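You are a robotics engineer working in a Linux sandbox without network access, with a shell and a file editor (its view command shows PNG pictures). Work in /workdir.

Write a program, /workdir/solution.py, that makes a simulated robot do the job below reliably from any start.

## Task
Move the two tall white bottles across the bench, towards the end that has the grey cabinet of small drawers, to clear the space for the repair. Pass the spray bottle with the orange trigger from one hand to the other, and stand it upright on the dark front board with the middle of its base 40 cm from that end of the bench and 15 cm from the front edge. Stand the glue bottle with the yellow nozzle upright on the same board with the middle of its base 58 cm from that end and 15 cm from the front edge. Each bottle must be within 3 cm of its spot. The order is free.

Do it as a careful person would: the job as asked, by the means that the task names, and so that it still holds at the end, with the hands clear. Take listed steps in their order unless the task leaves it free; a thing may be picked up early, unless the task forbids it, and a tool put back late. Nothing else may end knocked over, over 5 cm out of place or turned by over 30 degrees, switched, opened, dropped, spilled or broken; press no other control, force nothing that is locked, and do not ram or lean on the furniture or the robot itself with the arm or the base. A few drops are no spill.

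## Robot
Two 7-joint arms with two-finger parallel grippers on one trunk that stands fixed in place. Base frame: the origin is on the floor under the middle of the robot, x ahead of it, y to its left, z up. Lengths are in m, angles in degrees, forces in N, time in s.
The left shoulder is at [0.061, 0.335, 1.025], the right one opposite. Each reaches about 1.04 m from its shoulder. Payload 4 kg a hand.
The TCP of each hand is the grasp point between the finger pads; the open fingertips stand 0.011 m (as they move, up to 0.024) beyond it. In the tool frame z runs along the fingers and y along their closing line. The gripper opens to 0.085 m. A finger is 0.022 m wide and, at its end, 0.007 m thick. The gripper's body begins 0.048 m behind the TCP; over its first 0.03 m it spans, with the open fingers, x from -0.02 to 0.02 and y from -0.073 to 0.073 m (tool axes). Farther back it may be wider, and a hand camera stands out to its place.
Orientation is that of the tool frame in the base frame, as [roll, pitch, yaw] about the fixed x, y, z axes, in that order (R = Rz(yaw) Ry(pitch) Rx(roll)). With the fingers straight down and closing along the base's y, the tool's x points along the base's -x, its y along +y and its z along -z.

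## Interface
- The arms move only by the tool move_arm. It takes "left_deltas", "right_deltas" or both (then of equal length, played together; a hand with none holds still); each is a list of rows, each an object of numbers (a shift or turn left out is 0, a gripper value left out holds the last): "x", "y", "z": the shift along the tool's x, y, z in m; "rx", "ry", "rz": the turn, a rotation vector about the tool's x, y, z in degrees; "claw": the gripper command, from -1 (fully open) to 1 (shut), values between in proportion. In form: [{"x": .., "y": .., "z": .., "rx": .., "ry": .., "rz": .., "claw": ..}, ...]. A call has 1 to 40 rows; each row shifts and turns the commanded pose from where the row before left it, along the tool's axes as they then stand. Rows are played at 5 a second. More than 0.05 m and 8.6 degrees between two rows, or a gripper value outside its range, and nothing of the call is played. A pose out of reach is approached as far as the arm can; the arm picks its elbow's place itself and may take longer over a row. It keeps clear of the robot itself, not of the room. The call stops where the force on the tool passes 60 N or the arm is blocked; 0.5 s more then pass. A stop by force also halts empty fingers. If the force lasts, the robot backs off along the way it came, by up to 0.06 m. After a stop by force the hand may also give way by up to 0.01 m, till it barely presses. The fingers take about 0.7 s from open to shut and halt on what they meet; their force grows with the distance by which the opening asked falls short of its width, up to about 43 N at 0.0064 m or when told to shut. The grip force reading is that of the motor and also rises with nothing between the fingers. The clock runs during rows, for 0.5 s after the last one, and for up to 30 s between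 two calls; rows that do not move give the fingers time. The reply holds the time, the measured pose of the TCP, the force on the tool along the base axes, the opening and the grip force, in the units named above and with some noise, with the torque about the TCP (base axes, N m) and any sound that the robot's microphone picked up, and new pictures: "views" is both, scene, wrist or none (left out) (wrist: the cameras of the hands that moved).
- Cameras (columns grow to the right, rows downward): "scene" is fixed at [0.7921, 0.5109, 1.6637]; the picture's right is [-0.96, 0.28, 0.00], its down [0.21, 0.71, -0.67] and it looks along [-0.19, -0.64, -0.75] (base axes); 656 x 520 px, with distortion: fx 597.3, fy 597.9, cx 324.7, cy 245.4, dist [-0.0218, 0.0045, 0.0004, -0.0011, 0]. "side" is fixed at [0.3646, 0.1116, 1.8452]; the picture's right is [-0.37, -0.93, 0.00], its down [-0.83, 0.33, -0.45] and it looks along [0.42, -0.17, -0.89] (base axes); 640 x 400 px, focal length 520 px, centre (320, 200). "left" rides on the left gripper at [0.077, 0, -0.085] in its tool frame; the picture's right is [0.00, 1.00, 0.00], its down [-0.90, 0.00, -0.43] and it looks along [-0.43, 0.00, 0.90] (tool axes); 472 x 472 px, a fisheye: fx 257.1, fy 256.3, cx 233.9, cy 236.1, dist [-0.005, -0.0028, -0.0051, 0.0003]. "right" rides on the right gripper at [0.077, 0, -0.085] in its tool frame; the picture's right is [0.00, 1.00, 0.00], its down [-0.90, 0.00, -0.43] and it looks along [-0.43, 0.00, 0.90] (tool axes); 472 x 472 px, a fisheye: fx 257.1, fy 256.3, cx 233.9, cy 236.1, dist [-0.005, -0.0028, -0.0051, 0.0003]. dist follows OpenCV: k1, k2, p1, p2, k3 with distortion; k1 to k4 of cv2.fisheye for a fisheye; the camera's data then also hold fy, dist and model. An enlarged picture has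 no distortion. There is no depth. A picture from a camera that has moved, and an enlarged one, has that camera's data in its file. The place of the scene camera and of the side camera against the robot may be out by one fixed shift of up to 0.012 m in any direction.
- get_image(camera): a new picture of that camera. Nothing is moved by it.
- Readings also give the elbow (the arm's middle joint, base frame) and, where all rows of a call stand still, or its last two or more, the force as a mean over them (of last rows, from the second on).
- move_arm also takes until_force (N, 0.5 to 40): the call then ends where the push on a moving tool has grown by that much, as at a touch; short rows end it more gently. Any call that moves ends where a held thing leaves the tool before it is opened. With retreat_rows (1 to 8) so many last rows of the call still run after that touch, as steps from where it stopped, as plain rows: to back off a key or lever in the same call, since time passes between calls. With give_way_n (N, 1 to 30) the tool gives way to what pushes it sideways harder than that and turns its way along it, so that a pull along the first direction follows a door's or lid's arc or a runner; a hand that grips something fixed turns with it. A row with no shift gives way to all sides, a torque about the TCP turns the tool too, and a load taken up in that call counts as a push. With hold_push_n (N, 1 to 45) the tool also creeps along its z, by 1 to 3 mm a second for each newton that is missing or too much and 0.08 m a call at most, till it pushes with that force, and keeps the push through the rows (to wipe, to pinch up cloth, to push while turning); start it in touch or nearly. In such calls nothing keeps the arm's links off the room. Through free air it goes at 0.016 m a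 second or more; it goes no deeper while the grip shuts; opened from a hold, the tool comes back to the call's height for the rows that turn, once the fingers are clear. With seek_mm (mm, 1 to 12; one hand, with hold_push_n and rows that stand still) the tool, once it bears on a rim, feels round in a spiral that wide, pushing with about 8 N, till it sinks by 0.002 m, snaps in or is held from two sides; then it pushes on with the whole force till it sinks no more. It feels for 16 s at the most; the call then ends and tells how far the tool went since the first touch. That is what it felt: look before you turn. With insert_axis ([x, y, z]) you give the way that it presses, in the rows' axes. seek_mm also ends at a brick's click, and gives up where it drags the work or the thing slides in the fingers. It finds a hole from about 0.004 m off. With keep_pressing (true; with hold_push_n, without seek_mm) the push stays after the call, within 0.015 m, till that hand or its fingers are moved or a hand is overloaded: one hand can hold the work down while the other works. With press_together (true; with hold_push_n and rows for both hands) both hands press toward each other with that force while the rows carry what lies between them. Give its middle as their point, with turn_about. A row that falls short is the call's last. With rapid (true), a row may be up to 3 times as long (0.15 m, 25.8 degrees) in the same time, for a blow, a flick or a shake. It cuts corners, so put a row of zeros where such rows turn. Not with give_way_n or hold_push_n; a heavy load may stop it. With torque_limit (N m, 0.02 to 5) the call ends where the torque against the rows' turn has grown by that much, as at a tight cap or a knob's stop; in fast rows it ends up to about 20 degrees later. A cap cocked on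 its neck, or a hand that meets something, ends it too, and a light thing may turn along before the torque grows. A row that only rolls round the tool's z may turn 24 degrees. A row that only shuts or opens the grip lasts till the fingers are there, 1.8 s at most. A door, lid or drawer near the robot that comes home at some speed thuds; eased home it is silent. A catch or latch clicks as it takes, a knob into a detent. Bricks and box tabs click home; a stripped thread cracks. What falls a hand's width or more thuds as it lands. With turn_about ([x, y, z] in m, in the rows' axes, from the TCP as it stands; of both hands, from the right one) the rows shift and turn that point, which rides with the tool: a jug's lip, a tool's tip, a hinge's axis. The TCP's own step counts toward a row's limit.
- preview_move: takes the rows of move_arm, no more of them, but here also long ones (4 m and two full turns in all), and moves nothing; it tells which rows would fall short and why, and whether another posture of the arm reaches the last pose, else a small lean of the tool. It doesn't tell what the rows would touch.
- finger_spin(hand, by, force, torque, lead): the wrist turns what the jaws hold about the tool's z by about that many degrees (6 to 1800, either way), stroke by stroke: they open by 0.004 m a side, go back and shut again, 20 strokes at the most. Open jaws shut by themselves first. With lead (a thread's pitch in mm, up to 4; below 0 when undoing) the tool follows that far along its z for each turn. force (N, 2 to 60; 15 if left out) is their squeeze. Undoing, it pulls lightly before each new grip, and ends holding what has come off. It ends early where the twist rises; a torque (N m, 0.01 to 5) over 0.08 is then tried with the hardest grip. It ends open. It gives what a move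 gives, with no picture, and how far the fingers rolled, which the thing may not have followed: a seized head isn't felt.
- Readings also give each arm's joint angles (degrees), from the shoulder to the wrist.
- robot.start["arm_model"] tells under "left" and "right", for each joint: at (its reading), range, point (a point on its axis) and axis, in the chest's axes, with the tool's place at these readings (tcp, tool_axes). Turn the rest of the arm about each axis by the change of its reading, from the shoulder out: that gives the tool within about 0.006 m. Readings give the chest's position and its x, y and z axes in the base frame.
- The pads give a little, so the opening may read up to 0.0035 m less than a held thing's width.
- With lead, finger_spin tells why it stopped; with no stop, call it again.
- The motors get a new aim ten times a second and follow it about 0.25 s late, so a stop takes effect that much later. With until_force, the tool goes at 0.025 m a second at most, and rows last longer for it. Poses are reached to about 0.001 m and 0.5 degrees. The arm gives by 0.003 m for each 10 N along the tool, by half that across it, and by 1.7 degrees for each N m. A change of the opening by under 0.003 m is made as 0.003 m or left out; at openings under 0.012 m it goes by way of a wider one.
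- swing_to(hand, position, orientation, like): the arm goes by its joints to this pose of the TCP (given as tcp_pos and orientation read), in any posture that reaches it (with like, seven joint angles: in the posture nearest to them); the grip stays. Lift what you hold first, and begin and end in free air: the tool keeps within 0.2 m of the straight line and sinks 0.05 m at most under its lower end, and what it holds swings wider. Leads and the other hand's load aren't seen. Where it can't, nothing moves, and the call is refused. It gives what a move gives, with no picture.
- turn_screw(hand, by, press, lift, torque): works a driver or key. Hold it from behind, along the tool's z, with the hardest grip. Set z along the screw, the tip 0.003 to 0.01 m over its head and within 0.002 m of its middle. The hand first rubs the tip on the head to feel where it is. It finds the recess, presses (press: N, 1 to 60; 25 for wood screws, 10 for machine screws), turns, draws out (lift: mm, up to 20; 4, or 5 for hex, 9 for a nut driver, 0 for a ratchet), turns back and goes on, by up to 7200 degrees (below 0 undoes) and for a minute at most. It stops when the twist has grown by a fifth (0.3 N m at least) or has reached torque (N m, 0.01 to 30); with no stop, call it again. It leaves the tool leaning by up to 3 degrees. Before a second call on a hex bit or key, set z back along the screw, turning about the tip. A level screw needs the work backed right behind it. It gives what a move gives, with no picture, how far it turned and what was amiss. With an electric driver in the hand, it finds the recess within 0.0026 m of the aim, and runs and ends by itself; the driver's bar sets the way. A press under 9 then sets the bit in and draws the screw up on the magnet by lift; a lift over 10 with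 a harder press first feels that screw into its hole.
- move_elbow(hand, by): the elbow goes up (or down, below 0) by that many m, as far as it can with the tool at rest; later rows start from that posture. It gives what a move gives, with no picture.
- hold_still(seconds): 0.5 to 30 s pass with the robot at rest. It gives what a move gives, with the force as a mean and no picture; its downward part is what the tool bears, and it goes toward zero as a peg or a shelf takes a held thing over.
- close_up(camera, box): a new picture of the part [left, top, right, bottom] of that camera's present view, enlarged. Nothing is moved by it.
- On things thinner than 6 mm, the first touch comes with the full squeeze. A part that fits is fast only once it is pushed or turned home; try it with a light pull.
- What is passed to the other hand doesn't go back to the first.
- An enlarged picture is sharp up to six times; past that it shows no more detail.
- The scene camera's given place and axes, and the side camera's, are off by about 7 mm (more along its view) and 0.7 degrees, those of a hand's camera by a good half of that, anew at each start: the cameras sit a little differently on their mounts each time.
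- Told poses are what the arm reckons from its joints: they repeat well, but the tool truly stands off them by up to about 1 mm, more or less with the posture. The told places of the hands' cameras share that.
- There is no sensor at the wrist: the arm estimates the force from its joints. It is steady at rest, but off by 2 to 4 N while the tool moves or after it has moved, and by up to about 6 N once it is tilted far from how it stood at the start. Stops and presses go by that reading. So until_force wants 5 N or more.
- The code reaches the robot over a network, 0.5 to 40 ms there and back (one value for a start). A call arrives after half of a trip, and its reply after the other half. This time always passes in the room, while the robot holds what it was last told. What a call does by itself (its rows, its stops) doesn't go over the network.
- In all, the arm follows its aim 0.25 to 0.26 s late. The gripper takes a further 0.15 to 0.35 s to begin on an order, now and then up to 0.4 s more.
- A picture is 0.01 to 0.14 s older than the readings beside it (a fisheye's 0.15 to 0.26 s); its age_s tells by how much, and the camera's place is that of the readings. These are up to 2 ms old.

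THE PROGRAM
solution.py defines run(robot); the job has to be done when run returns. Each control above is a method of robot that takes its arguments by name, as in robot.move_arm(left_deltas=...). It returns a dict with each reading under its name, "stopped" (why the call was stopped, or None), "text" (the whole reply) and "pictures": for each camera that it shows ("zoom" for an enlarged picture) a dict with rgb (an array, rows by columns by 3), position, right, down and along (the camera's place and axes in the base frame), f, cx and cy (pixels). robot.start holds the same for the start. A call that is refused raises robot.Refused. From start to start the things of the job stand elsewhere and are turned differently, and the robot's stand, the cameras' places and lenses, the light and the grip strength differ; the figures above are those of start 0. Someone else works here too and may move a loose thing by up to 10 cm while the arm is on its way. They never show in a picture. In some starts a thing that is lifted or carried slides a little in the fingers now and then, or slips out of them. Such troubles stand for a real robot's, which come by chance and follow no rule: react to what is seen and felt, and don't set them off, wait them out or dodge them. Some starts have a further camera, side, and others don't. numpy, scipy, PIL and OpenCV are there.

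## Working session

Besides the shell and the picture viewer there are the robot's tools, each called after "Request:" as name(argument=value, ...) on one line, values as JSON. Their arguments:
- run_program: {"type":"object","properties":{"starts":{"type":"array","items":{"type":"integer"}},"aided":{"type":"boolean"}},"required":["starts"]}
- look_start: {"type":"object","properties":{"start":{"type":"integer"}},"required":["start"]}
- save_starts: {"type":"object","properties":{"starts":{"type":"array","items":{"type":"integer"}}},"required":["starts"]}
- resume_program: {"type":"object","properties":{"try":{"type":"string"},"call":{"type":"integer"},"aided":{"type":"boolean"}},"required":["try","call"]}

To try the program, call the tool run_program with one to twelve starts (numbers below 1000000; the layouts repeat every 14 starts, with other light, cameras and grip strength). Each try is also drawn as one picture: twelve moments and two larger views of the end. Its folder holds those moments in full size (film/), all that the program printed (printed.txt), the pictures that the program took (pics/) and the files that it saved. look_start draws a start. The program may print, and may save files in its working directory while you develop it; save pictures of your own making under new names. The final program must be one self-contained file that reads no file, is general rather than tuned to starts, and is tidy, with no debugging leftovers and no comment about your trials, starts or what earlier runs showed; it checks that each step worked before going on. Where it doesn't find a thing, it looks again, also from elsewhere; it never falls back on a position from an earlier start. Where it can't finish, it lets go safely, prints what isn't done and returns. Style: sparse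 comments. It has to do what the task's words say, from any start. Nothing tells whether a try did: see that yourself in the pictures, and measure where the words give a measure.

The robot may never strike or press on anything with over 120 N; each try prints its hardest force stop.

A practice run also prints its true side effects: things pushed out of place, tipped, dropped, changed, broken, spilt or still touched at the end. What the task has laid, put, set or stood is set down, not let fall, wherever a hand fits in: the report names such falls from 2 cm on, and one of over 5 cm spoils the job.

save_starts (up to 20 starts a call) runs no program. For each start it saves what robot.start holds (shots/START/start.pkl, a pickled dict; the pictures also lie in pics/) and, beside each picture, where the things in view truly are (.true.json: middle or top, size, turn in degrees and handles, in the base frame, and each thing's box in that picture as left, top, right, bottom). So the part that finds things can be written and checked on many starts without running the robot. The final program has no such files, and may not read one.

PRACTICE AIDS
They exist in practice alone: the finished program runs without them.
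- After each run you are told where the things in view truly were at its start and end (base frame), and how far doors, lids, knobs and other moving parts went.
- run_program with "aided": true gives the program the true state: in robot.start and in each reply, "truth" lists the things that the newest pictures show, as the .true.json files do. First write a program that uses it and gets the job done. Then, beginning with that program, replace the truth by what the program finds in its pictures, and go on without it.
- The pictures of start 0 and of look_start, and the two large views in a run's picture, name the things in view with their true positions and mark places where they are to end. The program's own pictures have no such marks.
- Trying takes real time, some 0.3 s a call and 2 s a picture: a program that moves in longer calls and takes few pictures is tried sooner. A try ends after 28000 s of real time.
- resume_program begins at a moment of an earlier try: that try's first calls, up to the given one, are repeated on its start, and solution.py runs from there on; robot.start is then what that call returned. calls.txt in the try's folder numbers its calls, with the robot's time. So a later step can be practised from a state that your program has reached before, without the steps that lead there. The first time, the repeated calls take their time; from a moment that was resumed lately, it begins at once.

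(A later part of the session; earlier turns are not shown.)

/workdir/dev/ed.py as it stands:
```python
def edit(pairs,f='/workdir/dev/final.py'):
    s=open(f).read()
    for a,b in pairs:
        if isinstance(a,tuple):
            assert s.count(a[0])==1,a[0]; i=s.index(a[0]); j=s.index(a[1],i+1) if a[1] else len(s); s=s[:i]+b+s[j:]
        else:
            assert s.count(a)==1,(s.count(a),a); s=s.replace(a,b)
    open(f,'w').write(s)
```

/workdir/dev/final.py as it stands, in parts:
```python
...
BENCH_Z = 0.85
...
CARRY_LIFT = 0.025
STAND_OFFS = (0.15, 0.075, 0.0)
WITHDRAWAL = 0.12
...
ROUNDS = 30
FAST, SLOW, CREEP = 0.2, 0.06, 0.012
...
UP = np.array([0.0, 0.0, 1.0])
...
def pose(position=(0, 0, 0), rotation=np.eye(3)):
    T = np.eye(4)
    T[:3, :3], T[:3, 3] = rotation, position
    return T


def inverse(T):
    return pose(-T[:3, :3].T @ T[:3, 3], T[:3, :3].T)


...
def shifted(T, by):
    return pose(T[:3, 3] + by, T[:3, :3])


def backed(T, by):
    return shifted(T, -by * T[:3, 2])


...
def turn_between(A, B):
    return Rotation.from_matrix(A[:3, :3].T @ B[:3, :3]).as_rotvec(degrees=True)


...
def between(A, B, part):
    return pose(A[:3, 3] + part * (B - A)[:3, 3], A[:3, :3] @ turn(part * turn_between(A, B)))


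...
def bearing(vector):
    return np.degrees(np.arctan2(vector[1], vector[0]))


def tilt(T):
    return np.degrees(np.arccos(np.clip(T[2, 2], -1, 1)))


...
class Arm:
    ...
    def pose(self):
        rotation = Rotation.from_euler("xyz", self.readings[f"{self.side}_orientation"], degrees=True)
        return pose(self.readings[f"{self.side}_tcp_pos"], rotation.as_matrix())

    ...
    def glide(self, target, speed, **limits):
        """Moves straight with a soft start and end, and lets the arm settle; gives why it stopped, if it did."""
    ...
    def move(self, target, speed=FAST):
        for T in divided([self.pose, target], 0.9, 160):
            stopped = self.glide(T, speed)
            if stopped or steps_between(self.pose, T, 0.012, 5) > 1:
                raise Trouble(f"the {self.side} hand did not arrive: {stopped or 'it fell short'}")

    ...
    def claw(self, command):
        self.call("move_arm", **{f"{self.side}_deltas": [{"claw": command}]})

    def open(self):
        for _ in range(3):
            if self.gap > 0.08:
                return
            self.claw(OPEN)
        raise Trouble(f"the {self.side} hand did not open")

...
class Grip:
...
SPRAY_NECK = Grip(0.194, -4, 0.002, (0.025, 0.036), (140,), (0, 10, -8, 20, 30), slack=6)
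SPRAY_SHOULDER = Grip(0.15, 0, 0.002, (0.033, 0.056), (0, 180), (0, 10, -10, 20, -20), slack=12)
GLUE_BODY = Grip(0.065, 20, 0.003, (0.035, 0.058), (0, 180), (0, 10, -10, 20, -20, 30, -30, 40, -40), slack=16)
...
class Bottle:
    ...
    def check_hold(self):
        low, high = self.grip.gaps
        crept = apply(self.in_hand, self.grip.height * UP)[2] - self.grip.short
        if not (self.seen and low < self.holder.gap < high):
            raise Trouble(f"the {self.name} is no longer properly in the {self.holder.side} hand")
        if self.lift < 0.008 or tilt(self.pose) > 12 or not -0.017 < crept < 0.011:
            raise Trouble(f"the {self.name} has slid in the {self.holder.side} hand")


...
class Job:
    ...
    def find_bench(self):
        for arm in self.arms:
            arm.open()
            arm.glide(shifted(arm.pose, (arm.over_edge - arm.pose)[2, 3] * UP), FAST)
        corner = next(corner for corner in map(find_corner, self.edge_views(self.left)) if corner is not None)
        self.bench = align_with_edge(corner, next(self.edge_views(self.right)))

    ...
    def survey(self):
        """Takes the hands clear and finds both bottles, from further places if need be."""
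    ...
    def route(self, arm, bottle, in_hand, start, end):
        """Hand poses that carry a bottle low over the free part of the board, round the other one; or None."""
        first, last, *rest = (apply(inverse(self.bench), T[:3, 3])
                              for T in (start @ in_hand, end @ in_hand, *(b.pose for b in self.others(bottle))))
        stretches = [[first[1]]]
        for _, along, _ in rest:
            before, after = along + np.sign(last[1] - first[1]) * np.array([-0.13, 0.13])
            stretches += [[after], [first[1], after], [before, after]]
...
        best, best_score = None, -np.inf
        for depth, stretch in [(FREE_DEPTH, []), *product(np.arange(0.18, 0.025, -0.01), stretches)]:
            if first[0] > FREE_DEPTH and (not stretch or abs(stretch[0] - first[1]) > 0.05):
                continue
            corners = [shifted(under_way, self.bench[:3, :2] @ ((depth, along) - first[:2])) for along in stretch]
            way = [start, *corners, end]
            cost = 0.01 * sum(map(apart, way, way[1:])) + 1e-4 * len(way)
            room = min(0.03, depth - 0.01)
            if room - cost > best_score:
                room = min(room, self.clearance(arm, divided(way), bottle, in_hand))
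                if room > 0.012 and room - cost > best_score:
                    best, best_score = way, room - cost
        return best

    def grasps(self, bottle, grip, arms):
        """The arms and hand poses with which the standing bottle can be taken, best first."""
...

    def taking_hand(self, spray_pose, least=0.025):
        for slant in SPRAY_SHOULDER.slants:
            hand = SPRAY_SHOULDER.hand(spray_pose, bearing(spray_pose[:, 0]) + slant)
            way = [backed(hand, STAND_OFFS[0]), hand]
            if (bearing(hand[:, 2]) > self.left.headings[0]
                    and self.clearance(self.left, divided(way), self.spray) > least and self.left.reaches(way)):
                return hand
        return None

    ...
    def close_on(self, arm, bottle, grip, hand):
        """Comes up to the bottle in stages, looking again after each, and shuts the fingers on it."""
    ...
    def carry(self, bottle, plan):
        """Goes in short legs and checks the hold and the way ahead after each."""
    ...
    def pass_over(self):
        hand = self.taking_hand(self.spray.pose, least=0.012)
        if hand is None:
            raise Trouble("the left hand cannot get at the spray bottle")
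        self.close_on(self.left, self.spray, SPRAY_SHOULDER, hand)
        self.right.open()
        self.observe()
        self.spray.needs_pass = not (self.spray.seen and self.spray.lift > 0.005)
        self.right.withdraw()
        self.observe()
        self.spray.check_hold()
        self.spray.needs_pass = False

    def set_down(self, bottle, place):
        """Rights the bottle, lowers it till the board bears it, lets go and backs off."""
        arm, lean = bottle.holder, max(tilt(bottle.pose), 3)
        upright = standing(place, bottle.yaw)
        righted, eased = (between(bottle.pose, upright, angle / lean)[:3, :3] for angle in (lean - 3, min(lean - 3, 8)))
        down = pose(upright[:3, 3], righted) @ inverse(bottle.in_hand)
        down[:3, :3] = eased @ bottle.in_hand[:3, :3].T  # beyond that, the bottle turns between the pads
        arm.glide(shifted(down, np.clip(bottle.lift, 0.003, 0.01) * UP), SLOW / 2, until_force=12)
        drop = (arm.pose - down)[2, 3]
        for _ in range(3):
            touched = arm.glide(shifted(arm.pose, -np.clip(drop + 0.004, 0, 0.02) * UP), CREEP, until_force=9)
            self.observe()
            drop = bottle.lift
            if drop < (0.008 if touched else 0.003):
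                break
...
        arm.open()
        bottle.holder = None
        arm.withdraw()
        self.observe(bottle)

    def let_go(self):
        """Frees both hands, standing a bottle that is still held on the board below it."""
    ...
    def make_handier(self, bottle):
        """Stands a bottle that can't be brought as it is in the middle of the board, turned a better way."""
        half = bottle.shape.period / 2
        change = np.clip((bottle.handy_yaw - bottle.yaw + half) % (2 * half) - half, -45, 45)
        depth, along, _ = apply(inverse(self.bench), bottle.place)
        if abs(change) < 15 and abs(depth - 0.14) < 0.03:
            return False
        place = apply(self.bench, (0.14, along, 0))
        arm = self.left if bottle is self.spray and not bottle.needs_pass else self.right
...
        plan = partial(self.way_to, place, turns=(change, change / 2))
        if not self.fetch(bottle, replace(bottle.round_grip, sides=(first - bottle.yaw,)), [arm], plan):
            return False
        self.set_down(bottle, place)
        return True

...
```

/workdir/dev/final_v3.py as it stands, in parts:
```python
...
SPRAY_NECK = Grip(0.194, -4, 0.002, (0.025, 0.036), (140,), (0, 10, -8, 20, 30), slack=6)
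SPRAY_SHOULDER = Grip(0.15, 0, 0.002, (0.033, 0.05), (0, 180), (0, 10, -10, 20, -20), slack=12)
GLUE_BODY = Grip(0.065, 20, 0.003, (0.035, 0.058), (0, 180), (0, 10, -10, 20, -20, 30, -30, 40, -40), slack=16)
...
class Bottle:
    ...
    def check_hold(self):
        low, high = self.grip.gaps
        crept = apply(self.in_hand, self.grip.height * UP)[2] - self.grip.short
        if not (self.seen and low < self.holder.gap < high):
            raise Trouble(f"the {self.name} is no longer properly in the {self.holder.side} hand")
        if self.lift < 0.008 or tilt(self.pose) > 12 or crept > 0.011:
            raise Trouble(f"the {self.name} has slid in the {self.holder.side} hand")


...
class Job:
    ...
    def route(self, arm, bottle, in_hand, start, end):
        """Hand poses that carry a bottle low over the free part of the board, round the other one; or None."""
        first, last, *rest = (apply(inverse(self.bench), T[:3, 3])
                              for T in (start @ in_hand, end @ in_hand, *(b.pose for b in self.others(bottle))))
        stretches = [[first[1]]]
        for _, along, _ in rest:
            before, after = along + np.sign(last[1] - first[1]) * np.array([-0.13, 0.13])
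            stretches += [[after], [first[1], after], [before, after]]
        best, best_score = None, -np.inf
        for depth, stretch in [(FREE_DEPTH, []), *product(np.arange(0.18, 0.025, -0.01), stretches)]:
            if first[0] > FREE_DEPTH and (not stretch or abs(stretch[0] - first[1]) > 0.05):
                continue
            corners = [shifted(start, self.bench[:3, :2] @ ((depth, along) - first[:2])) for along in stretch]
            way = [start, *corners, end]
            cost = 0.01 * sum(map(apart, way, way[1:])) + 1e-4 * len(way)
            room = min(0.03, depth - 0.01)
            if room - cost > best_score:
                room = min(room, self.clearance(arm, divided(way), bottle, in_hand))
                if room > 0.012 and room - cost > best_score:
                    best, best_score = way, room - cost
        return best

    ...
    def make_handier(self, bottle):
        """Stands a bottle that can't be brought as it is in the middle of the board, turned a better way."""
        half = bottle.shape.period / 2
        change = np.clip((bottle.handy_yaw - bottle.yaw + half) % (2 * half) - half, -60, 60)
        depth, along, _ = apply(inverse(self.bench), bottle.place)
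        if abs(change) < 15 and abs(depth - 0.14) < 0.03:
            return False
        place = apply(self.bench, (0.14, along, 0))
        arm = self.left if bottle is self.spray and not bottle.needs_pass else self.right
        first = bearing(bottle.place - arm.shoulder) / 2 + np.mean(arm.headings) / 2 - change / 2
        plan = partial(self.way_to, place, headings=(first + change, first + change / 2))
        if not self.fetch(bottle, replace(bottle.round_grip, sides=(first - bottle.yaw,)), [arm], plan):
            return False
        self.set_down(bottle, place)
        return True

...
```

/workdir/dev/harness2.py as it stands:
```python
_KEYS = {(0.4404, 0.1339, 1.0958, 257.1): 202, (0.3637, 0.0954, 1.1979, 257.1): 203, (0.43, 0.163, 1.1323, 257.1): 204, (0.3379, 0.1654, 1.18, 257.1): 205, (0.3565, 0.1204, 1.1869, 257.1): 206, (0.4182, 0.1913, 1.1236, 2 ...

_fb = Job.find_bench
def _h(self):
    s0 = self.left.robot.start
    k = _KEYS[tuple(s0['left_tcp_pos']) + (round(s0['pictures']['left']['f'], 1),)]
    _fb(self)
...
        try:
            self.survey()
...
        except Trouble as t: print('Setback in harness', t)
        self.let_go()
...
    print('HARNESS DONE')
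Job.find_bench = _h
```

```bash
cd /workdir/dev && python3 - <<'E'
from ed import edit
edit([
("OPEN, HALF_OPEN, SHUT = -1, 0, 1", "OPEN, LOOSE, SHUT = -1, -0.25, 1"),
("WITHDRAWAL = 0.12\n", "WITHDRAWAL = 0.12\nBELOW_TRIGGER = 0.176\n"),
(("        too_high = inverse(bottle.in_hand)", "        arm.open()\n        bottle.holder = None"),
"""        too_high = arm.pose[2, 3] - BENCH_Z - BELOW_TRIGGER
        if too_high > 0:  # opening fingers could catch behind the trigger
            arm.claw(LOOSE)
            arm.glide(shifted(backed(arm.pose, 0.005), -too_high * UP), SLOW / 2, until_force=9)
"""),
("Grip(0.15, 0, 0.002, (0.033, 0.05),", "Grip(0.15, 0, 0.002, (0.033, 0.056),"),
("tilt(self.pose) > 12 or crept > 0.011:", "tilt(self.pose) > 12 or not -0.017 < crept < 0.011:"),
("        best, best_score = None, -np.inf\n        for depth, stretch in",
 "        early_turn = 1 - 30 / max(30, np.linalg.norm(turn_between(start, end)))\n        under_way = pose(start[:3, 3], between(start, end, early_turn)[:3, :3])\n        best, best_score = None, -np.inf\n        for depth, stretch in"),
("corners = [shifted(start, self.bench", "corners = [shifted(under_way, self.bench"),
("- half, -60, 60)", "- half, -45, 45)"),
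("first = bearing(bottle.place - arm.shoulder) / 2 + np.mean(arm.headings) / 2 - change / 2",
 "first = (bearing(bottle.place - arm.shoulder) + max(arm.headings, key=abs) - change) / 2"),
])
s=open('harness.py').read()
keys=s[:s.index('\n')+1]
open('harness2.py','w').write(keys+'''
_fb = Job.find_bench
def _h(self):
    s0 = self.left.robot.start
    k = _KEYS[tuple(s0['left_tcp_pos']) + (round(s0['pictures']['left']['f'], 1),)]
    _fb(self)
    sp = self.spray
    for short, slant in ((-0.02, 0), (-0.021, 25), (-0.012, -8), (0.002, 0)):
        try:
            self.survey()
            grip = replace(SPRAY_NECK, short=short, sides=(140 + slant,))
            for arm, hand in self.grasps(sp, grip, [self.right]):
                self.close_on(arm, sp, grip, hand); arm.move(shifted(arm.pose, CARRY_LIFT * UP), SLOW); break
        except Trouble as t: print('Setback in harness', t)
        self.let_go()
    SPRAY_NECK.short = -0.014
    print('HARNESS DONE')
Job.find_bench = _h
''')
E
cd /workdir; cat dev/final.py dev/wrap.py dev/harness2.py > solution.py; python3 -m py_compile solution.py && echo ok
```

```text
ok
```

Request:
run_program(starts=[209,210,211,213], aided=true)

```text
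start 209: the program ran to its end; ended at 334 s after 346 calls; force stops 0; side effects: none; picture: runs/023_start209/film.png
truly, at the start (base frame, m): spray bottle middle [0.713, -0.306, 0.985], turned -90.0 degrees; bench front board top [0.68, -0.29, 0.85], turned -90.0 degrees; glue bottle middle [0.679, -0.039, 0.937], turned -26.0 degrees
truly, at the end (base frame, m): spray bottle middle [0.693, 0.331, 0.985], turned -65.0 degrees; bench front board top [0.68, -0.29, 0.85], turned -90.0 degrees; glue bottle middle [0.689, 0.151, 0.937], turned -33.0 degrees; spray bottle trigger middle [0.677, 0.365, 1.075], turned to -0.0 degrees (shut 0.0, open 20.0); pliers middle [0.882, 0.402, 0.858], turned 10.0 degrees
truly, parts that move: spray bottle trigger turns from 0 (shut) to 20 (open) degrees: -0 at the start, -0 to -0 on the way, -0 at the end; left stick yoke turns from -28 (shut) to 28 (open) degrees: 0.4 at the start, 0.4 to 0.5 on the way, 0.5 at the end; left control stick turns from 0 (shut) to 28 (open) degrees: 0 at the start, 0 to 0 on the way, 0 at the end; right stick yoke turns from -28 (shut) to 28 (open) degrees: 0.4 at the start, 0.4 to 0.5 on the way, 0.5 at the end; right control stick turns from 0 (shut) to 28 (open) degrees: 0 at the start, 0 to 0 on the way, 0 at the end; yellow toggle switch turns from -14 (shut) to 14 (open) degrees: 14 at the start, 14 to 14 on the way, 14 at the end; aerial tip slides from 0 (shut) to 145 (open) mm: -0 at the start, -0 to -0 on the way, -0 at the end
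Setback: the spray bottle has slid in the left hand.

start 210: the program ran to its end; ended at 936 s after 557 calls; force stops 0; side effects: none; picture: runs/023_start210/film.png
truly, at the start (base frame, m): spray bottle middle [0.831, -0.32, 0.985], turned -90.0 degrees; bench front board top [0.78, -0.39, 0.85], turned -90.0 degrees; glue bottle middle [0.792, -0.18, 0.937], turned 43.0 degrees
truly, at the end (base frame, m): spray bottle middle [0.788, 0.234, 0.985], turned -56.0 degrees; bench front board top [0.78, -0.39, 0.85], turned -90.0 degrees; glue bottle middle [0.788, 0.052, 0.937], turned 61.0 degrees; spray bottle trigger middle [0.768, 0.264, 1.075], turned to -0.0 degrees (shut 0.0, open 20.0)
truly, parts that move: spray bottle trigger turns from 0 (shut) to 20 (open) degrees: -0 at the start, -0 to -0 on the way, -0 at the end; right stick yoke turns from -28 (shut) to 28 (open) degrees: 0.4 at the start, 0.4 to 0.5 on the way, 0.5 at the end; right control stick turns from 0 (shut) to 28 (open) degrees: 0 at the start, 0 to 0 on the way, 0 at the end; left stick yoke turns from -28 (shut) to 28 (open) degrees: 0.4 at the start, 0.4 to 0.5 on the way, 0.5 at the end; left control stick turns from 0 (shut) to 28 (open) degrees: 0 at the start, 0 to 0 on the way, 0 at the end; yellow toggle switch turns from -14 (shut) to 14 (open) degrees: 14 at the start, 14 to 14 on the way, 14 at the end; aerial tip slides from 0 (shut) to 145 (open) mm: -0 at the start, -0 to -0 on the way, -0 at the end; lamp knob turns from 0 (shut) to 90 (open) degrees: 90 at the start, 90 to 90 on the way, 90 at the end
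Setback: the spray bottle is no longer properly in the right hand. | Setback: the spray bottle is not where the right hand was going. | Setback: the spray bottle is not where the right hand was going. | Setback: the spray bottle is no longer properly in the right hand. | Setback: the spray bottle is not where the right hand was going. | Setback: the spray bottle is not where the right hand was going. | Setback: the spray bottle is not where the right hand was going. | Setback: the spray bottle is no longer properly in the right hand. | Setback: the spray bottle is no longer properly in the right hand.

start 211: the program ran to its end; ended at 457 s after 428 calls; force stops 0; side effects: none; picture: runs/023_start211/film.png
truly, at the start (base frame, m): spray bottle middle [0.833, -0.225, 0.985], turned -90.0 degrees; bench front board top [0.78, -0.29, 0.85], turned -90.0 degrees; glue bottle middle [0.809, -0.065, 0.937], turned 50.0 degrees; spray bottle trigger middle [0.833, -0.188, 1.075], turned to -0.0 degrees (shut 0.0, open 20.0)
truly, at the end (base frame, m): spray bottle middle [0.795, 0.329, 0.985], turned -64.0 degrees; bench front board top [0.78, -0.29, 0.85], turned -90.0 degrees; glue bottle middle [0.789, 0.147, 0.937], turned 35.0 degrees; spray bottle trigger middle [0.779, 0.362, 1.075], turned to -0.0 degrees (shut 0.0, open 20.0)
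truly, parts that move: spray bottle trigger turns from 0 (shut) to 20 (open) degrees: -0 at the start, -0 to -0 on the way, -0 at the end; left stick yoke turns from -28 (shut) to 28 (open) degrees: 0.4 at the start, 0.4 to 0.5 on the way, 0.5 at the end; left control stick turns from 0 (shut) to 28 (open) degrees: 0 at the start, 0 to 0 on the way, 0 at the end; right stick yoke turns from -28 (shut) to 28 (open) degrees: 0.4 at the start, 0.4 to 0.5 on the way, 0.5 at the end; yellow toggle switch turns from -14 (shut) to 14 (open) degrees: 14 at the start, 14 to 14 on the way, 14 at the end; right control stick turns from 0 (shut) to 28 (open) degrees: 0 at the start, 0 to 0 on the way, 0 at the end; aerial tip slides from 0 (shut) to 145 (open) mm: -0 at the start, -0 to -0 on the way, -0 at the end; lamp knob turns from 0 (shut) to 90 (open) degrees: 90 at the start, 90 to 90 on the way, 90 at the end
Setback: the spray bottle has slid in the left hand. | Setback: the spray bottle has slid in the left hand. | Setback: the spray bottle has slid in the right hand.

start 213: the program ran to its end; ended at 370 s after 332 calls; force stops 0; side effects: none; picture: runs/023_start213/film.png
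truly, at the start (base frame, m): spray bottle middle [0.726, -0.195, 0.985], turned -90.0 degrees; bench front board top [0.73, -0.34, 0.85], turned -90.0 degrees; glue bottle middle [0.76, -0.086, 0.937], turned 148.0 degrees; spray bottle trigger middle [0.726, -0.159, 1.075], turned to -0.0 degrees (shut 0.0, open 20.0)
truly, at the end (base frame, m): spray bottle middle [0.742, 0.281, 0.985], turned -63.0 degrees; bench front board top [0.73, -0.34, 0.85], turned -90.0 degrees; glue bottle middle [0.739, 0.1, 0.937], turned 147.0 degrees; spray bottle trigger middle [0.726, 0.313, 1.075], turned to -0.0 degrees (shut 0.0, open 20.0)
truly, parts that move: spray bottle trigger turns from 0 (shut) to 20 (open) degrees: -0 at the start, -0 to -0 on the way, -0 at the end; left stick yoke turns from -28 (shut) to 28 (open) degrees: 0.4 at the start, 0.4 to 0.4 on the way, 0.4 at the end; left control stick turns from 0 (shut) to 28 (open) degrees: 0 at the start, 0 to 0 on the way, 0 at the end; right stick yoke turns from -28 (shut) to 28 (open) degrees: 0.4 at the start, 0.4 to 0.4 on the way, 0.4 at the end; right control stick turns from 0 (shut) to 28 (open) degrees: 0 at the start, 0 to 0 on the way, 0 at the end; aerial tip slides from 0 (shut) to 145 (open) mm: -0 at the start, -0 to -0 on the way, -0 at the end; yellow toggle switch turns from -14 (shut) to 14 (open) degrees: 14 at the start, 14 to 14 on the way, 14 at the end; lamp knob turns from 0 (shut) to 90 (open) degrees: 90 at the start, 90 to 90 on the way, 90 at the end
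Setback: the spray bottle has slid in the left hand.
```

```bash
cd /workdir; for s in 209 211 213; do echo == $s; grep -v "OBS.* glue" runs/023_start$s/log.txt | grep -v preview | sed 's/\[[- 0-9]*\] *$//' | cut -c1-165 | grep -m1 -B8 "slid in the left"; done; echo == 210; grep "OBS.* spra" runs/023_start210/log.txt | sed 's/  */ /g' | cut -c1-140 | grep -B1 UNSEEN | head -24
```

```text
== 209
      OBS96 spra seen right [0.49, 0.49] [0.604 0.084 0.876] yaw -95 tilt 1.3 rel [ 0.001  0.    -0.013] ERR [-2. -6.  0.] 1 ttilt 0 foot 0.875 3.3s
204.1 L move_ [0.605 0.09  1.026] -76 0 F [-3.2, -1.4, 1.6] gap 0.0851 0.1 
205.9 L move_ [0.606 0.09  1.026] -76 0 F [-1.3, -1.2, 1.3] gap 0.0506 33.4 
207.4 R move_ [0.612 0.099 1.07 ] 64 -4 F [1.3, -1.3, 0.6] gap 0.0848 0.2 [-21  90 -92 106   6 -21  85] stopped in row 1 (left hand): the held thing left the tool; t
      OBS98 spra seen left [0.54, 0.54] [0.595 0.085 0.852] yaw -81 tilt 3.2 rel [-0.025  0.001  0.002] ERR [-1. -1.  0.] 2 ttilt 3 foot 0.849 3.4s
211.9 R move_ [0.613 0.099 1.066] 64 -4 F [1.6, -0.2, 2.6] gap 0.0848 0.2 
214.0 R move_ [ 0.56  -0.009  1.057] 64 -4 F [1.8, -0.2, 1.2] gap 0.0848 0.0 
      OBS100 spra seen left [0.67] [0.598 0.082 0.852] yaw -83 tilt 2.4 rel [-0.024  0.001  0.004] ERR [-0. -3.  1.] -0 ttilt 3 foot 0.849 0.7s
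Setback: the spray bottle has slid in the left hand.
== 211
238.1 L move_ [0.768 0.093 1.025] -79 0 F [-2.6, 1.5, 1.6] gap 0.0851 0.1 
      OBS94 spra seen right [0.57, 0.56] [0.77  0.096 0.875] yaw -98 tilt 1.6 rel [ 0.002 -0.    -0.01 ] ERR [-1.  0. -0.] 1 ttilt 1 foot 0.874 3.2s
243.1 L move_ [0.767 0.093 1.025] -78 0 F [-3.4, 0.7, 1.5] gap 0.0495 32.1 
244.2 R move_ [0.771 0.101 1.07 ] 65 -4 F [-1.7, -0.3, 2.1] gap 0.0851 0.0 [-11  74 -62  70  94 -27 -28] stopped in row 1 (left hand): the held thing left the tool; 
      OBS96 spra seen left [0.62] [0.77  0.097 0.849] yaw -81 tilt 1.9 rel [-0.027 -0.002  0.003] ERR [ 0.  5. -3.] -0 ttilt 1 foot 0.849 0.7s
246.0 R move_ [0.771 0.101 1.066] 65 -4 F [-1.2, 0.1, 2.5] gap 0.0851 0.1 
248.3 R move_ [ 0.72  -0.008  1.057] 64 -4 F [0.5, 0.4, 1.6] gap 0.0851 0.1 
      OBS98 spra seen left [0.64] [0.771 0.085 0.851] yaw -81 tilt 0.9 rel [-0.024 -0.     0.007] ERR [-0. -1.  1.] 0 ttilt 1 foot 0.85 0.7s
Setback: the spray bottle has slid in the left hand.
== 213
236.0 L move_ [0.718 0.094 1.024] -78 0 F [1.7, -2.2, 3.6] gap 0.0851 0.0 
      OBS92 spra seen right [0.48, 0.48] [0.718 0.098 0.875] yaw -97 tilt 1.8 rel [-0.001 -0.    -0.008] ERR [ 1.  2. -1.] 1 ttilt 0 foot 0.875 3.2s
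241.2 L move_ [0.718 0.094 1.024] -78 0 F [0.9, -1.9, 3.9] gap 0.0508 20.7 
242.4 R move_ [0.722 0.099 1.072] 64 -4 F [-2.2, -2.5, -2.8] gap 0.0847 0.1 [ 24  53  14  85  48 -74 -39] stopped in row 1 (left hand): the held thing left the tool;
      OBS94 spra seen left [0.38, 0.38] [0.727 0.063 0.854] yaw -85 tilt 6.0 rel [-0.023 -0.002  0.017] ERR [ 2. -3.  1.] 0 ttilt 5 foot 0.848 3.1s
246.7 R move_ [0.722 0.099 1.068] 64 -4 F [-0.9, -1.0, 1.7] gap 0.0851 0.1 
249.8 R move_ [ 0.67  -0.009  1.058] 64 -4 F [-0.3, -0.1, 1.1] gap 0.0851 0.1 
      OBS96 spra seen left [0.67] [0.727 0.066 0.852] yaw -84 tilt 4.8 rel [-0.024 -0.001  0.016] ERR [ 1. -2. -1.] 1 ttilt 5 foot 0.848 0.8s
Setback: the spray bottle has slid in the left hand.
== 210
 OBS66 spra seen - [0.56, 0.19, 0.15, 0.56, 0.08, 0.56, 0.09] [ 0.853 -0.322 0.85 ] yaw -161 tilt 0.0 ERR [-2. -1. -0.] 1 ttilt 0 foot 0.85 
 OBS68 spra UNSEEN right [0.26, 0.27] [ 0.854 -0.323 0.874] yaw -161 tilt 0.4 rel [ 0.001 -0.001 -0.016] ERR [-7. 1. -1.] 17 ttilt 0 foot 0.
 OBS70 spra UNSEEN right [0.31, 0.32] [ 0.854 -0.323 0.874] yaw -161 tilt 0.4 rel [ 0.001 -0.001 -0.016] ERR [-7. 1. -1.] 17 ttilt 0 foot 0.
 OBS72 spra UNSEEN right [0.33, 0.33] [ 0.854 -0.324 0.85 ] yaw -161 tilt 0.3 rel [ 0.001 -0.001 -0.016] ERR [-6. 1. -1.] 17 ttilt 0 foot 0.
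--
 OBS80 spra seen - [0.59, 0.59, 0.6, 0.59, 0.59, 0.2, 0.07] [ 0.862 -0.325 0.85 ] yaw -176 tilt 0.0 ERR [ 2. -0. -0.] 2 ttilt 0 foot 0.85 11
 OBS82 spra UNSEEN - [0.31, 0.17, 0.32, 0.05, 0.32, 0.31, 0.16] [ 0.862 -0.325 0.85 ] yaw -176 tilt 0.0 ERR [ 2. -0. -0.] 2 ttilt 0 foot 0.8
--
 OBS88 spra seen - [0.58, 0.58, 0.58, 0.58, 0.1, 0.2, 0.16] [ 0.862 -0.325 0.85 ] yaw -176 tilt 0.0 ERR [ 2. -0. -1.] 2 ttilt 0 foot 0.85 11
 OBS90 spra UNSEEN - [0.32, 0.17, 0.19, 0.22, 0.1, 0.03, 0.04] [ 0.862 -0.325 0.85 ] yaw -176 tilt 0.0 ERR [ 2. -0. -1.] 2 ttilt 0 foot 0.85
--
 OBS100 spra seen right [0.35, 0.35] [ 0.864 -0.313 0.876] yaw -177 tilt 3.3 rel [ 0.002 -0.003 -0.018] ERR [1. 7. 1.] 5 ttilt 0 foot 0.874 
 OBS102 spra UNSEEN right [0.34, 0.34] [ 0.806 -0.314 0.876] yaw -161 tilt 3.4 rel [ 0.002 -0.003 -0.018] ERR [-0. 6. 1.] 5 ttilt 0 foot 0.8
--
 OBS126 spra seen - [0.63] [ 0.806 -0.328 0.85 ] yaw -165 tilt 0.0 ERR [ 1. -1. -0.] 1 ttilt 0 foot 0.85 0.5s
 OBS128 spra UNSEEN - [0.32, 0.32, 0.17, 0.13, 0.19, 0.08, 0.09] [ 0.806 -0.328 0.85 ] yaw -165 tilt 0.0 ERR [ 1. -1. -0.] 1 ttilt 0 foot 0.
--
 OBS136 spra seen - [0.35, 0.15, 0.15, 0.2, 0.35, 0.16, 0.27] [ 0.806 -0.329 0.85 ] yaw -165 tilt 0.0 ERR [ 1. -2. -0.] 1 ttilt 0 foot 0.85 
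 OBS138 spra UNSEEN right [0.32, 0.32] [ 0.805 -0.327 0.876] yaw -165 tilt 0.4 rel [ 0. -0. -0.014] ERR [ 3. -1. 0.] 20 ttilt 1 foot 0.873 2
 OBS140 spra UNSEEN right [0.3, 0.3] [ 0.805 -0.327 0.876] yaw -165 tilt 0.4 rel [ 0. -0. -0.014] ERR [ 2. -1. 1.] 20 ttilt 2 foot 0.873 2.8
 OBS142 spra UNSEEN right [0.3, 0.3] [ 0.807 -0.327 0.851] yaw -165 tilt 0.2 rel [ 0. -0. -0.014] ERR [ 3. -1. -0.] 20 ttilt 1 foot 0.849 2.
--
 OBS174 spra seen - [0.24, 0.2, 0.39, 0.24, 0.17, 0.19, 0.04] [ 0.807 -0.326 0.85 ] yaw 175 tilt 0.0 ERR [ 1. -0. -1.] 2 ttilt 0 foot 0.85 1
 OBS176 spra UNSEEN right [0.35, 0.35] [ 0.807 -0.324 0.874] yaw 174 tilt 0.4 rel [ 0.001 -0.001 -0.015] ERR [ 3. -0. -1.] 4 ttilt 0 foot 0.
```

```bash
cd /workdir/dev; python3 show.py 023_start210:8,12,82,128; grep "OBS.* spra" ../runs/023_start210/log.txt | sed 's/  */ /g' | cut -c1-100 | head -12; cat t_cred.py
```

```text
 OBS4 spra seen - [0.78] [ 0.834 -0.32 0.85 ] yaw -89 tilt 0.0 ERR [ 3. 0. -1.] 1 ttilt 0 foot 0.85 
 OBS6 spra seen - [0.71] [ 0.83 -0.322 0.85 ] yaw -90 tilt 0.0 ERR [-1. -2. -1.] -0 ttilt 0 foot 0.8
 OBS8 spra seen - [0.78] [ 0.831 -0.321 0.85 ] yaw -89 tilt 0.0 ERR [ 0. -1. -1.] 1 ttilt 0 foot 0.8
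 OBS10 spra seen - [0.76] [ 0.831 -0.321 0.85 ] yaw -90 tilt 0.0 ERR [-0. -1. -1.] 0 ttilt 0 foot 0.
 OBS12 spra seen right [0.49, 0.48] [ 0.845 -0.31 0.876] yaw -125 tilt 2.7 rel [ 0.002 0. -0.012] ER
 OBS14 spra seen right [0.54, 0.54] [ 0.845 -0.308 0.852] yaw -124 tilt 3.3 rel [ 0.001 0. -0.012] E
 OBS16 spra seen - [0.8] [ 0.839 -0.317 0.85 ] yaw -124 tilt 0.0 ERR [ 1. 3. -1.] 0 ttilt 0 foot 0.8
 OBS18 spra seen - [0.66] [ 0.839 -0.317 0.85 ] yaw -124 tilt 0.0 ERR [ 1. 3. -1.] 0 ttilt 0 foot 0.
 OBS20 spra seen - [0.8] [ 0.838 -0.319 0.85 ] yaw -123 tilt 0.0 ERR [-0. 1. -0.] 1 ttilt 0 foot 0.8
 OBS22 spra seen - [0.66] [ 0.837 -0.32 0.85 ] yaw -123 tilt 0.0 ERR [-1. -0. -1.] 1 ttilt 0 foot 0.
 OBS24 spra seen - [0.52, 0.56, 0.16, 0.52, 0.23, 0.52, 0.28] [ 0.837 -0.32 0.85 ] yaw -123 tilt 0.0
 OBS26 spra seen right [0.43, 0.43] [ 0.848 -0.312 0.875] yaw -138 tilt 3.1 rel [ 0.002 -0. -0.017] 
from show import *
R=pickle.load(open('dump.pkl','rb')); ramp=M.ramp
for _,_,vs in R:
    for d in vs:
        for pa in (0,1):
            if d and d[pa]: d[pa]=(*cv2.cvtColor(d[pa][0][None],cv2.COLOR_RGB2HSV)[0].T,d[pa][0].min(1),d[pa][1])
W0=lambda h,s,v,p:ramp(s,.45,.3)*ramp(p,.15,.3)
T0=lambda h,s,v,p:ramp(h,18,25)*ramp(h,72,62)*ramp(s,.45,.62)*ramp(v,.24,.4)
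def ev(name,W=W0,T=T0,wt=lambda d:d['length'].sum(),floor=100,pw=lambda d:1,glare=1,show=0):
    c=[];ms=[]
    for a,lab,vs in R:
        num=den=0;mm=[]
        for d in vs:
            if not d or d['share']<=.3: continue
            m=[np.average(d['support'],weights=d['length']*np.where(d['ep']==2,.2,1)*np.where((d['out']>235)&(d['ep']==0),glare,1))]+[np.average(f(*d[pa][:4]),weights=d[pa][4]) for pa,f in((0,W),(1,T)) if d[pa]]
            num+=np.prod(m)**pw(d)*wt(d); den+=wt(d); mm.append(np.array([d['dist'],d['share'],*m]))
        c.append(num/max(den,floor)); ms.append(mm)
    c=np.array(c); lab=np.array([r[1] for r in R]); br=np.array([r[0][1]=='bright' or 'start35' in r[0][0][0] for r in R])
    print(f'{name:12} pos',np.percentile(c[(lab==1)&~br],[0,1,5,50]),'bright',np.percentile(c[(lab==1)&br],[0,1,5,50]),'neg',np.percentile(c[lab==0],[50,95,99,100]))
    if show:
        for i in [*np.argsort(np.where(lab==1,c,9))[:show],*np.argsort(np.where(lab==0,-c,9))[:show]]: print('   ',lab[i],round(c[i],2),*R[i][0][0][:4],*R[i][0][1:],*ms[i])
if __name__=='__main__':
    ev('now',show=6)
    W1=lambda h,s,v,p:ramp(s,.4,.25)*ramp(p,.12,.26)
    T1=lambda h,s,v,p:ramp(h,16,23)*ramp(h,72,62)*ramp(s+.3*np.minimum(v,.5),.5,.68)*ramp(v*s,.1,.2)
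    ev('W1',W=W1); ev('T1',T=T1); ev('glare',glare=.2); sq=lambda d:d['share']*np.sqrt(d['length'].sum())
    ev('wt',wt=sq,floor=9); ev('wt2',wt=lambda d:d['share']*d['length'].sum(),floor=90); ev('pw',pw=lambda d:.5+.5*d['share'])
    ev('all',W=W1,T=T1,glare=.2,wt=lambda d:d['share']*d['length'].sum(),floor=90,show=6)
```

View /workdir/pics/show.png

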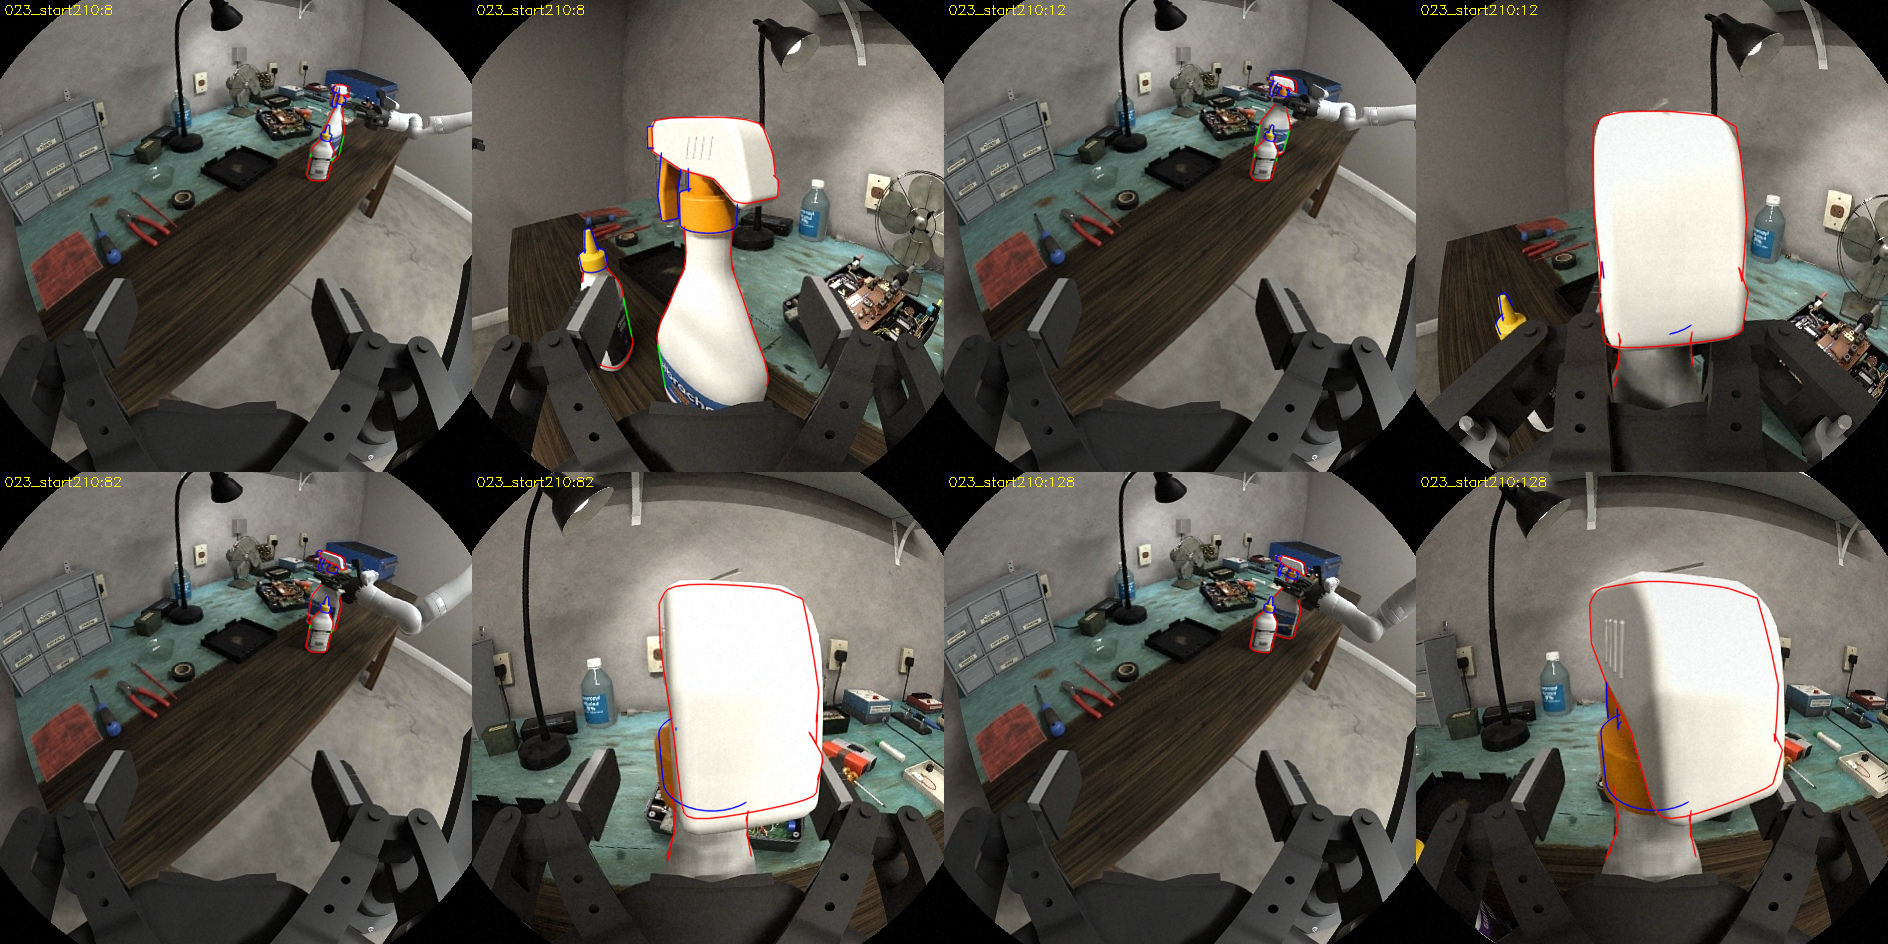

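```bash
cd /workdir/dev && python3 - <<'E'
from ed import edit
edit([
("not -0.017 < crept < 0.011", "not -0.014 < crept < 0.011"),
("""    def taking_hand(self, spray_pose, least=0.025):
        for slant in SPRAY_SHOULDER.slants:
""","""    def taking_hand(self, spray_pose, least=0.025, slants=(0,)):
        \"\"\"The left hand's pose for the pass: square on, or the bottle twists loose as the right hand lets go.\"\"\"
        for slant in slants:
"""),
("bearing(hand[:, 2]) > self.left.headings[0]\n", "bearing(hand[:, 2]) > self.left.headings[0] - 10\n"),
("""        hand = self.taking_hand(self.spray.pose, least=0.012)
""","""        if self.taking_hand(self.spray.pose, 0.012, slants=(0, 4, -4)) is None:
            self.carry(self.spray, self.way_to_meeting)
        hand = self.taking_hand(self.spray.pose, 0.012, slants=(0, 4, -4, 8, -8))
"""),
])
edit([("    SPRAY_NECK.short = -0.014\n","    SPRAY_NECK.short = -0.008\n"),
("((-0.02, 0), (-0.021, 25), (-0.012, -8), (0.002, 0))","((-0.02, 0),) if k % 2 else ()")],'/workdir/dev/harness2.py')
E
cd /workdir; cat dev/final.py dev/wrap.py dev/harness2.py > solution.py; python3 -m py_compile solution.py && echo ok
```

```text
ok
```

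Request:
run_program(starts=[209,210,211,213], aided=true)

```text
start 209: the program ran to its end; ended at 220 s after 240 calls; force stops 0; side effects: none; picture: runs/024_start209/film.png
truly, at the start (base frame, m): spray bottle middle [0.713, -0.306, 0.985], turned -90.0 degrees; bench front board top [0.68, -0.29, 0.85], turned -90.0 degrees; glue bottle middle [0.679, -0.039, 0.937], turned -26.0 degrees
truly, at the end (base frame, m): spray bottle middle [0.689, 0.331, 0.985], turned -56.0 degrees; bench front board top [0.68, -0.29, 0.85], turned -90.0 degrees; glue bottle middle [0.69, 0.151, 0.937], turned -60.0 degrees; spray bottle trigger middle [0.669, 0.361, 1.075], turned to -0.0 degrees (shut 0.0, open 20.0); pliers middle [0.882, 0.402, 0.858], turned 10.0 degrees
truly, parts that move: spray bottle trigger turns from 0 (shut) to 20 (open) degrees: -0 at the start, -0 to -0 on the way, -0 at the end; left stick yoke turns from -28 (shut) to 28 (open) degrees: 0.4 at the start, 0.4 to 0.4 on the way, 0.4 at the end; left control stick turns from 0 (shut) to 28 (open) degrees: 0 at the start, 0 to 0 on the way, 0 at the end; right stick yoke turns from -28 (shut) to 28 (open) degrees: 0.4 at the start, 0.4 to 0.4 on the way, 0.4 at the end; right control stick turns from 0 (shut) to 28 (open) degrees: 0 at the start, 0 to 0 on the way, 0 at the end; yellow toggle switch turns from -14 (shut) to 14 (open) degrees: 14 at the start, 14 to 14 on the way, 14 at the end; aerial tip slides from 0 (shut) to 145 (open) mm: -0 at the start, -0 to -0 on the way, -0 at the end

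start 210: the program ran to its end; ended at 152 s after 151 calls; force stops 0; side effects: none; picture: runs/024_start210/film.png
truly, at the start (base frame, m): spray bottle middle [0.831, -0.32, 0.985], turned -90.0 degrees; bench front board top [0.78, -0.39, 0.85], turned -90.0 degrees; glue bottle middle [0.792, -0.18, 0.937], turned 43.0 degrees
truly, at the end (base frame, m): spray bottle middle [0.792, 0.233, 0.985], turned -56.0 degrees; bench front board top [0.78, -0.39, 0.85], turned -90.0 degrees; glue bottle middle [0.787, 0.049, 0.937], turned 38.0 degrees; spray bottle trigger middle [0.771, 0.263, 1.075], turned to -0.0 degrees (shut 0.0, open 20.0)
truly, parts that move: spray bottle trigger turns from 0 (shut) to 20 (open) degrees: -0 at the start, -0 to -0 on the way, -0 at the end; right stick yoke turns from -28 (shut) to 28 (open) degrees: 0.4 at the start, 0.4 to 0.4 on the way, 0.4 at the end; right control stick turns from 0 (shut) to 28 (open) degrees: 0 at the start, 0 to 0 on the way, 0 at the end; left stick yoke turns from -28 (shut) to 28 (open) degrees: 0.4 at the start, 0.4 to 0.4 on the way, 0.4 at the end; left control stick turns from 0 (shut) to 28 (open) degrees: 0 at the start, 0 to 0 on the way, 0 at the end; yellow toggle switch turns from -14 (shut) to 14 (open) degrees: 14 at the start, 14 to 14 on the way, 14 at the end; aerial tip slides from 0 (shut) to 145 (open) mm: -0 at the start, -0 to -0 on the way, -0 at the end; red toggle switch turns from -14 (shut) to 14 (open) degrees: 14 at the start, 14 to 14 on the way, 14 at the end

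start 211: the program ran to its end; ended at 193 s after 188 calls; force stops 0; side effects: none; picture: runs/024_start211/film.png
truly, at the start (base frame, m): spray bottle middle [0.833, -0.225, 0.985], turned -90.0 degrees; bench front board top [0.78, -0.29, 0.85], turned -90.0 degrees; glue bottle middle [0.809, -0.065, 0.937], turned 50.0 degrees; spray bottle trigger middle [0.833, -0.188, 1.075], turned to -0.0 degrees (shut 0.0, open 20.0)
truly, at the end (base frame, m): spray bottle middle [0.793, 0.329, 0.985], turned -56.0 degrees; bench front board top [0.78, -0.29, 0.85], turned -90.0 degrees; glue bottle middle [0.79, 0.148, 0.937], turned 35.0 degrees; spray bottle trigger middle [0.772, 0.359, 1.075], turned to -0.0 degrees (shut 0.0, open 20.0)
truly, parts that move: spray bottle trigger turns from 0 (shut) to 20 (open) degrees: -0 at the start, -0 to -0 on the way, -0 at the end; left stick yoke turns from -28 (shut) to 28 (open) degrees: 0.4 at the start, 0.4 to 0.4 on the way, 0.4 at the end; left control stick turns from 0 (shut) to 28 (open) degrees: 0 at the start, 0 to 0 on the way, 0 at the end; right stick yoke turns from -28 (shut) to 28 (open) degrees: 0.4 at the start, 0.4 to 0.4 on the way, 0.4 at the end; yellow toggle switch turns from -14 (shut) to 14 (open) degrees: 14 at the start, 14 to 14 on the way, 14 at the end; right control stick turns from 0 (shut) to 28 (open) degrees: 0 at the start, 0 to 0 on the way, 0 at the end; aerial tip slides from 0 (shut) to 145 (open) mm: -0 at the start, -0 to -0 on the way, -0 at the end; lamp knob turns from 0 (shut) to 90 (open) degrees: 90 at the start, 90 to 90 on the way, 90 at the end

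start 213: the program ran to its end; ended at 177 s after 176 calls; force stops 0; side effects: none; picture: runs/024_start213/film.png
truly, at the start (base frame, m): spray bottle middle [0.726, -0.195, 0.985], turned -90.0 degrees; bench front board top [0.73, -0.34, 0.85], turned -90.0 degrees; glue bottle middle [0.76, -0.086, 0.937], turned 148.0 degrees; spray bottle trigger middle [0.726, -0.159, 1.075], turned to -0.0 degrees (shut 0.0, open 20.0)
truly, at the end (base frame, m): spray bottle middle [0.742, 0.28, 0.985], turned -55.0 degrees; bench front board top [0.73, -0.34, 0.85], turned -90.0 degrees; glue bottle middle [0.74, 0.101, 0.937], turned 145.0 degrees; spray bottle trigger middle [0.721, 0.31, 1.075], turned to -0.0 degrees (shut 0.0, open 20.0)
truly, parts that move: spray bottle trigger turns from 0 (shut) to 20 (open) degrees: -0 at the start, -0 to -0 on the way, -0 at the end; left stick yoke turns from -28 (shut) to 28 (open) degrees: 0.4 at the start, 0.4 to 0.4 on the way, 0.4 at the end; left control stick turns from 0 (shut) to 28 (open) degrees: 0 at the start, 0 to 0 on the way, 0 at the end; right stick yoke turns from -28 (shut) to 28 (open) degrees: 0.4 at the start, 0.4 to 0.4 on the way, 0.4 at the end; right control stick turns from 0 (shut) to 28 (open) degrees: 0 at the start, 0 to 0 on the way, 0 at the end; yellow toggle switch turns from -14 (shut) to 14 (open) degrees: 14 at the start, 14 to 14 on the way, 14 at the end; aerial tip slides from 0 (shut) to 145 (open) mm: -0 at the start, -0 to -0 on the way, -0 at the end
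```

```bash
cd /workdir; cp dev/final.py dev/final_v4.py; cat dev/final.py dev/wrap.py > solution.py; python3 -m py_compile solution.py
```

```text
(no output)
```

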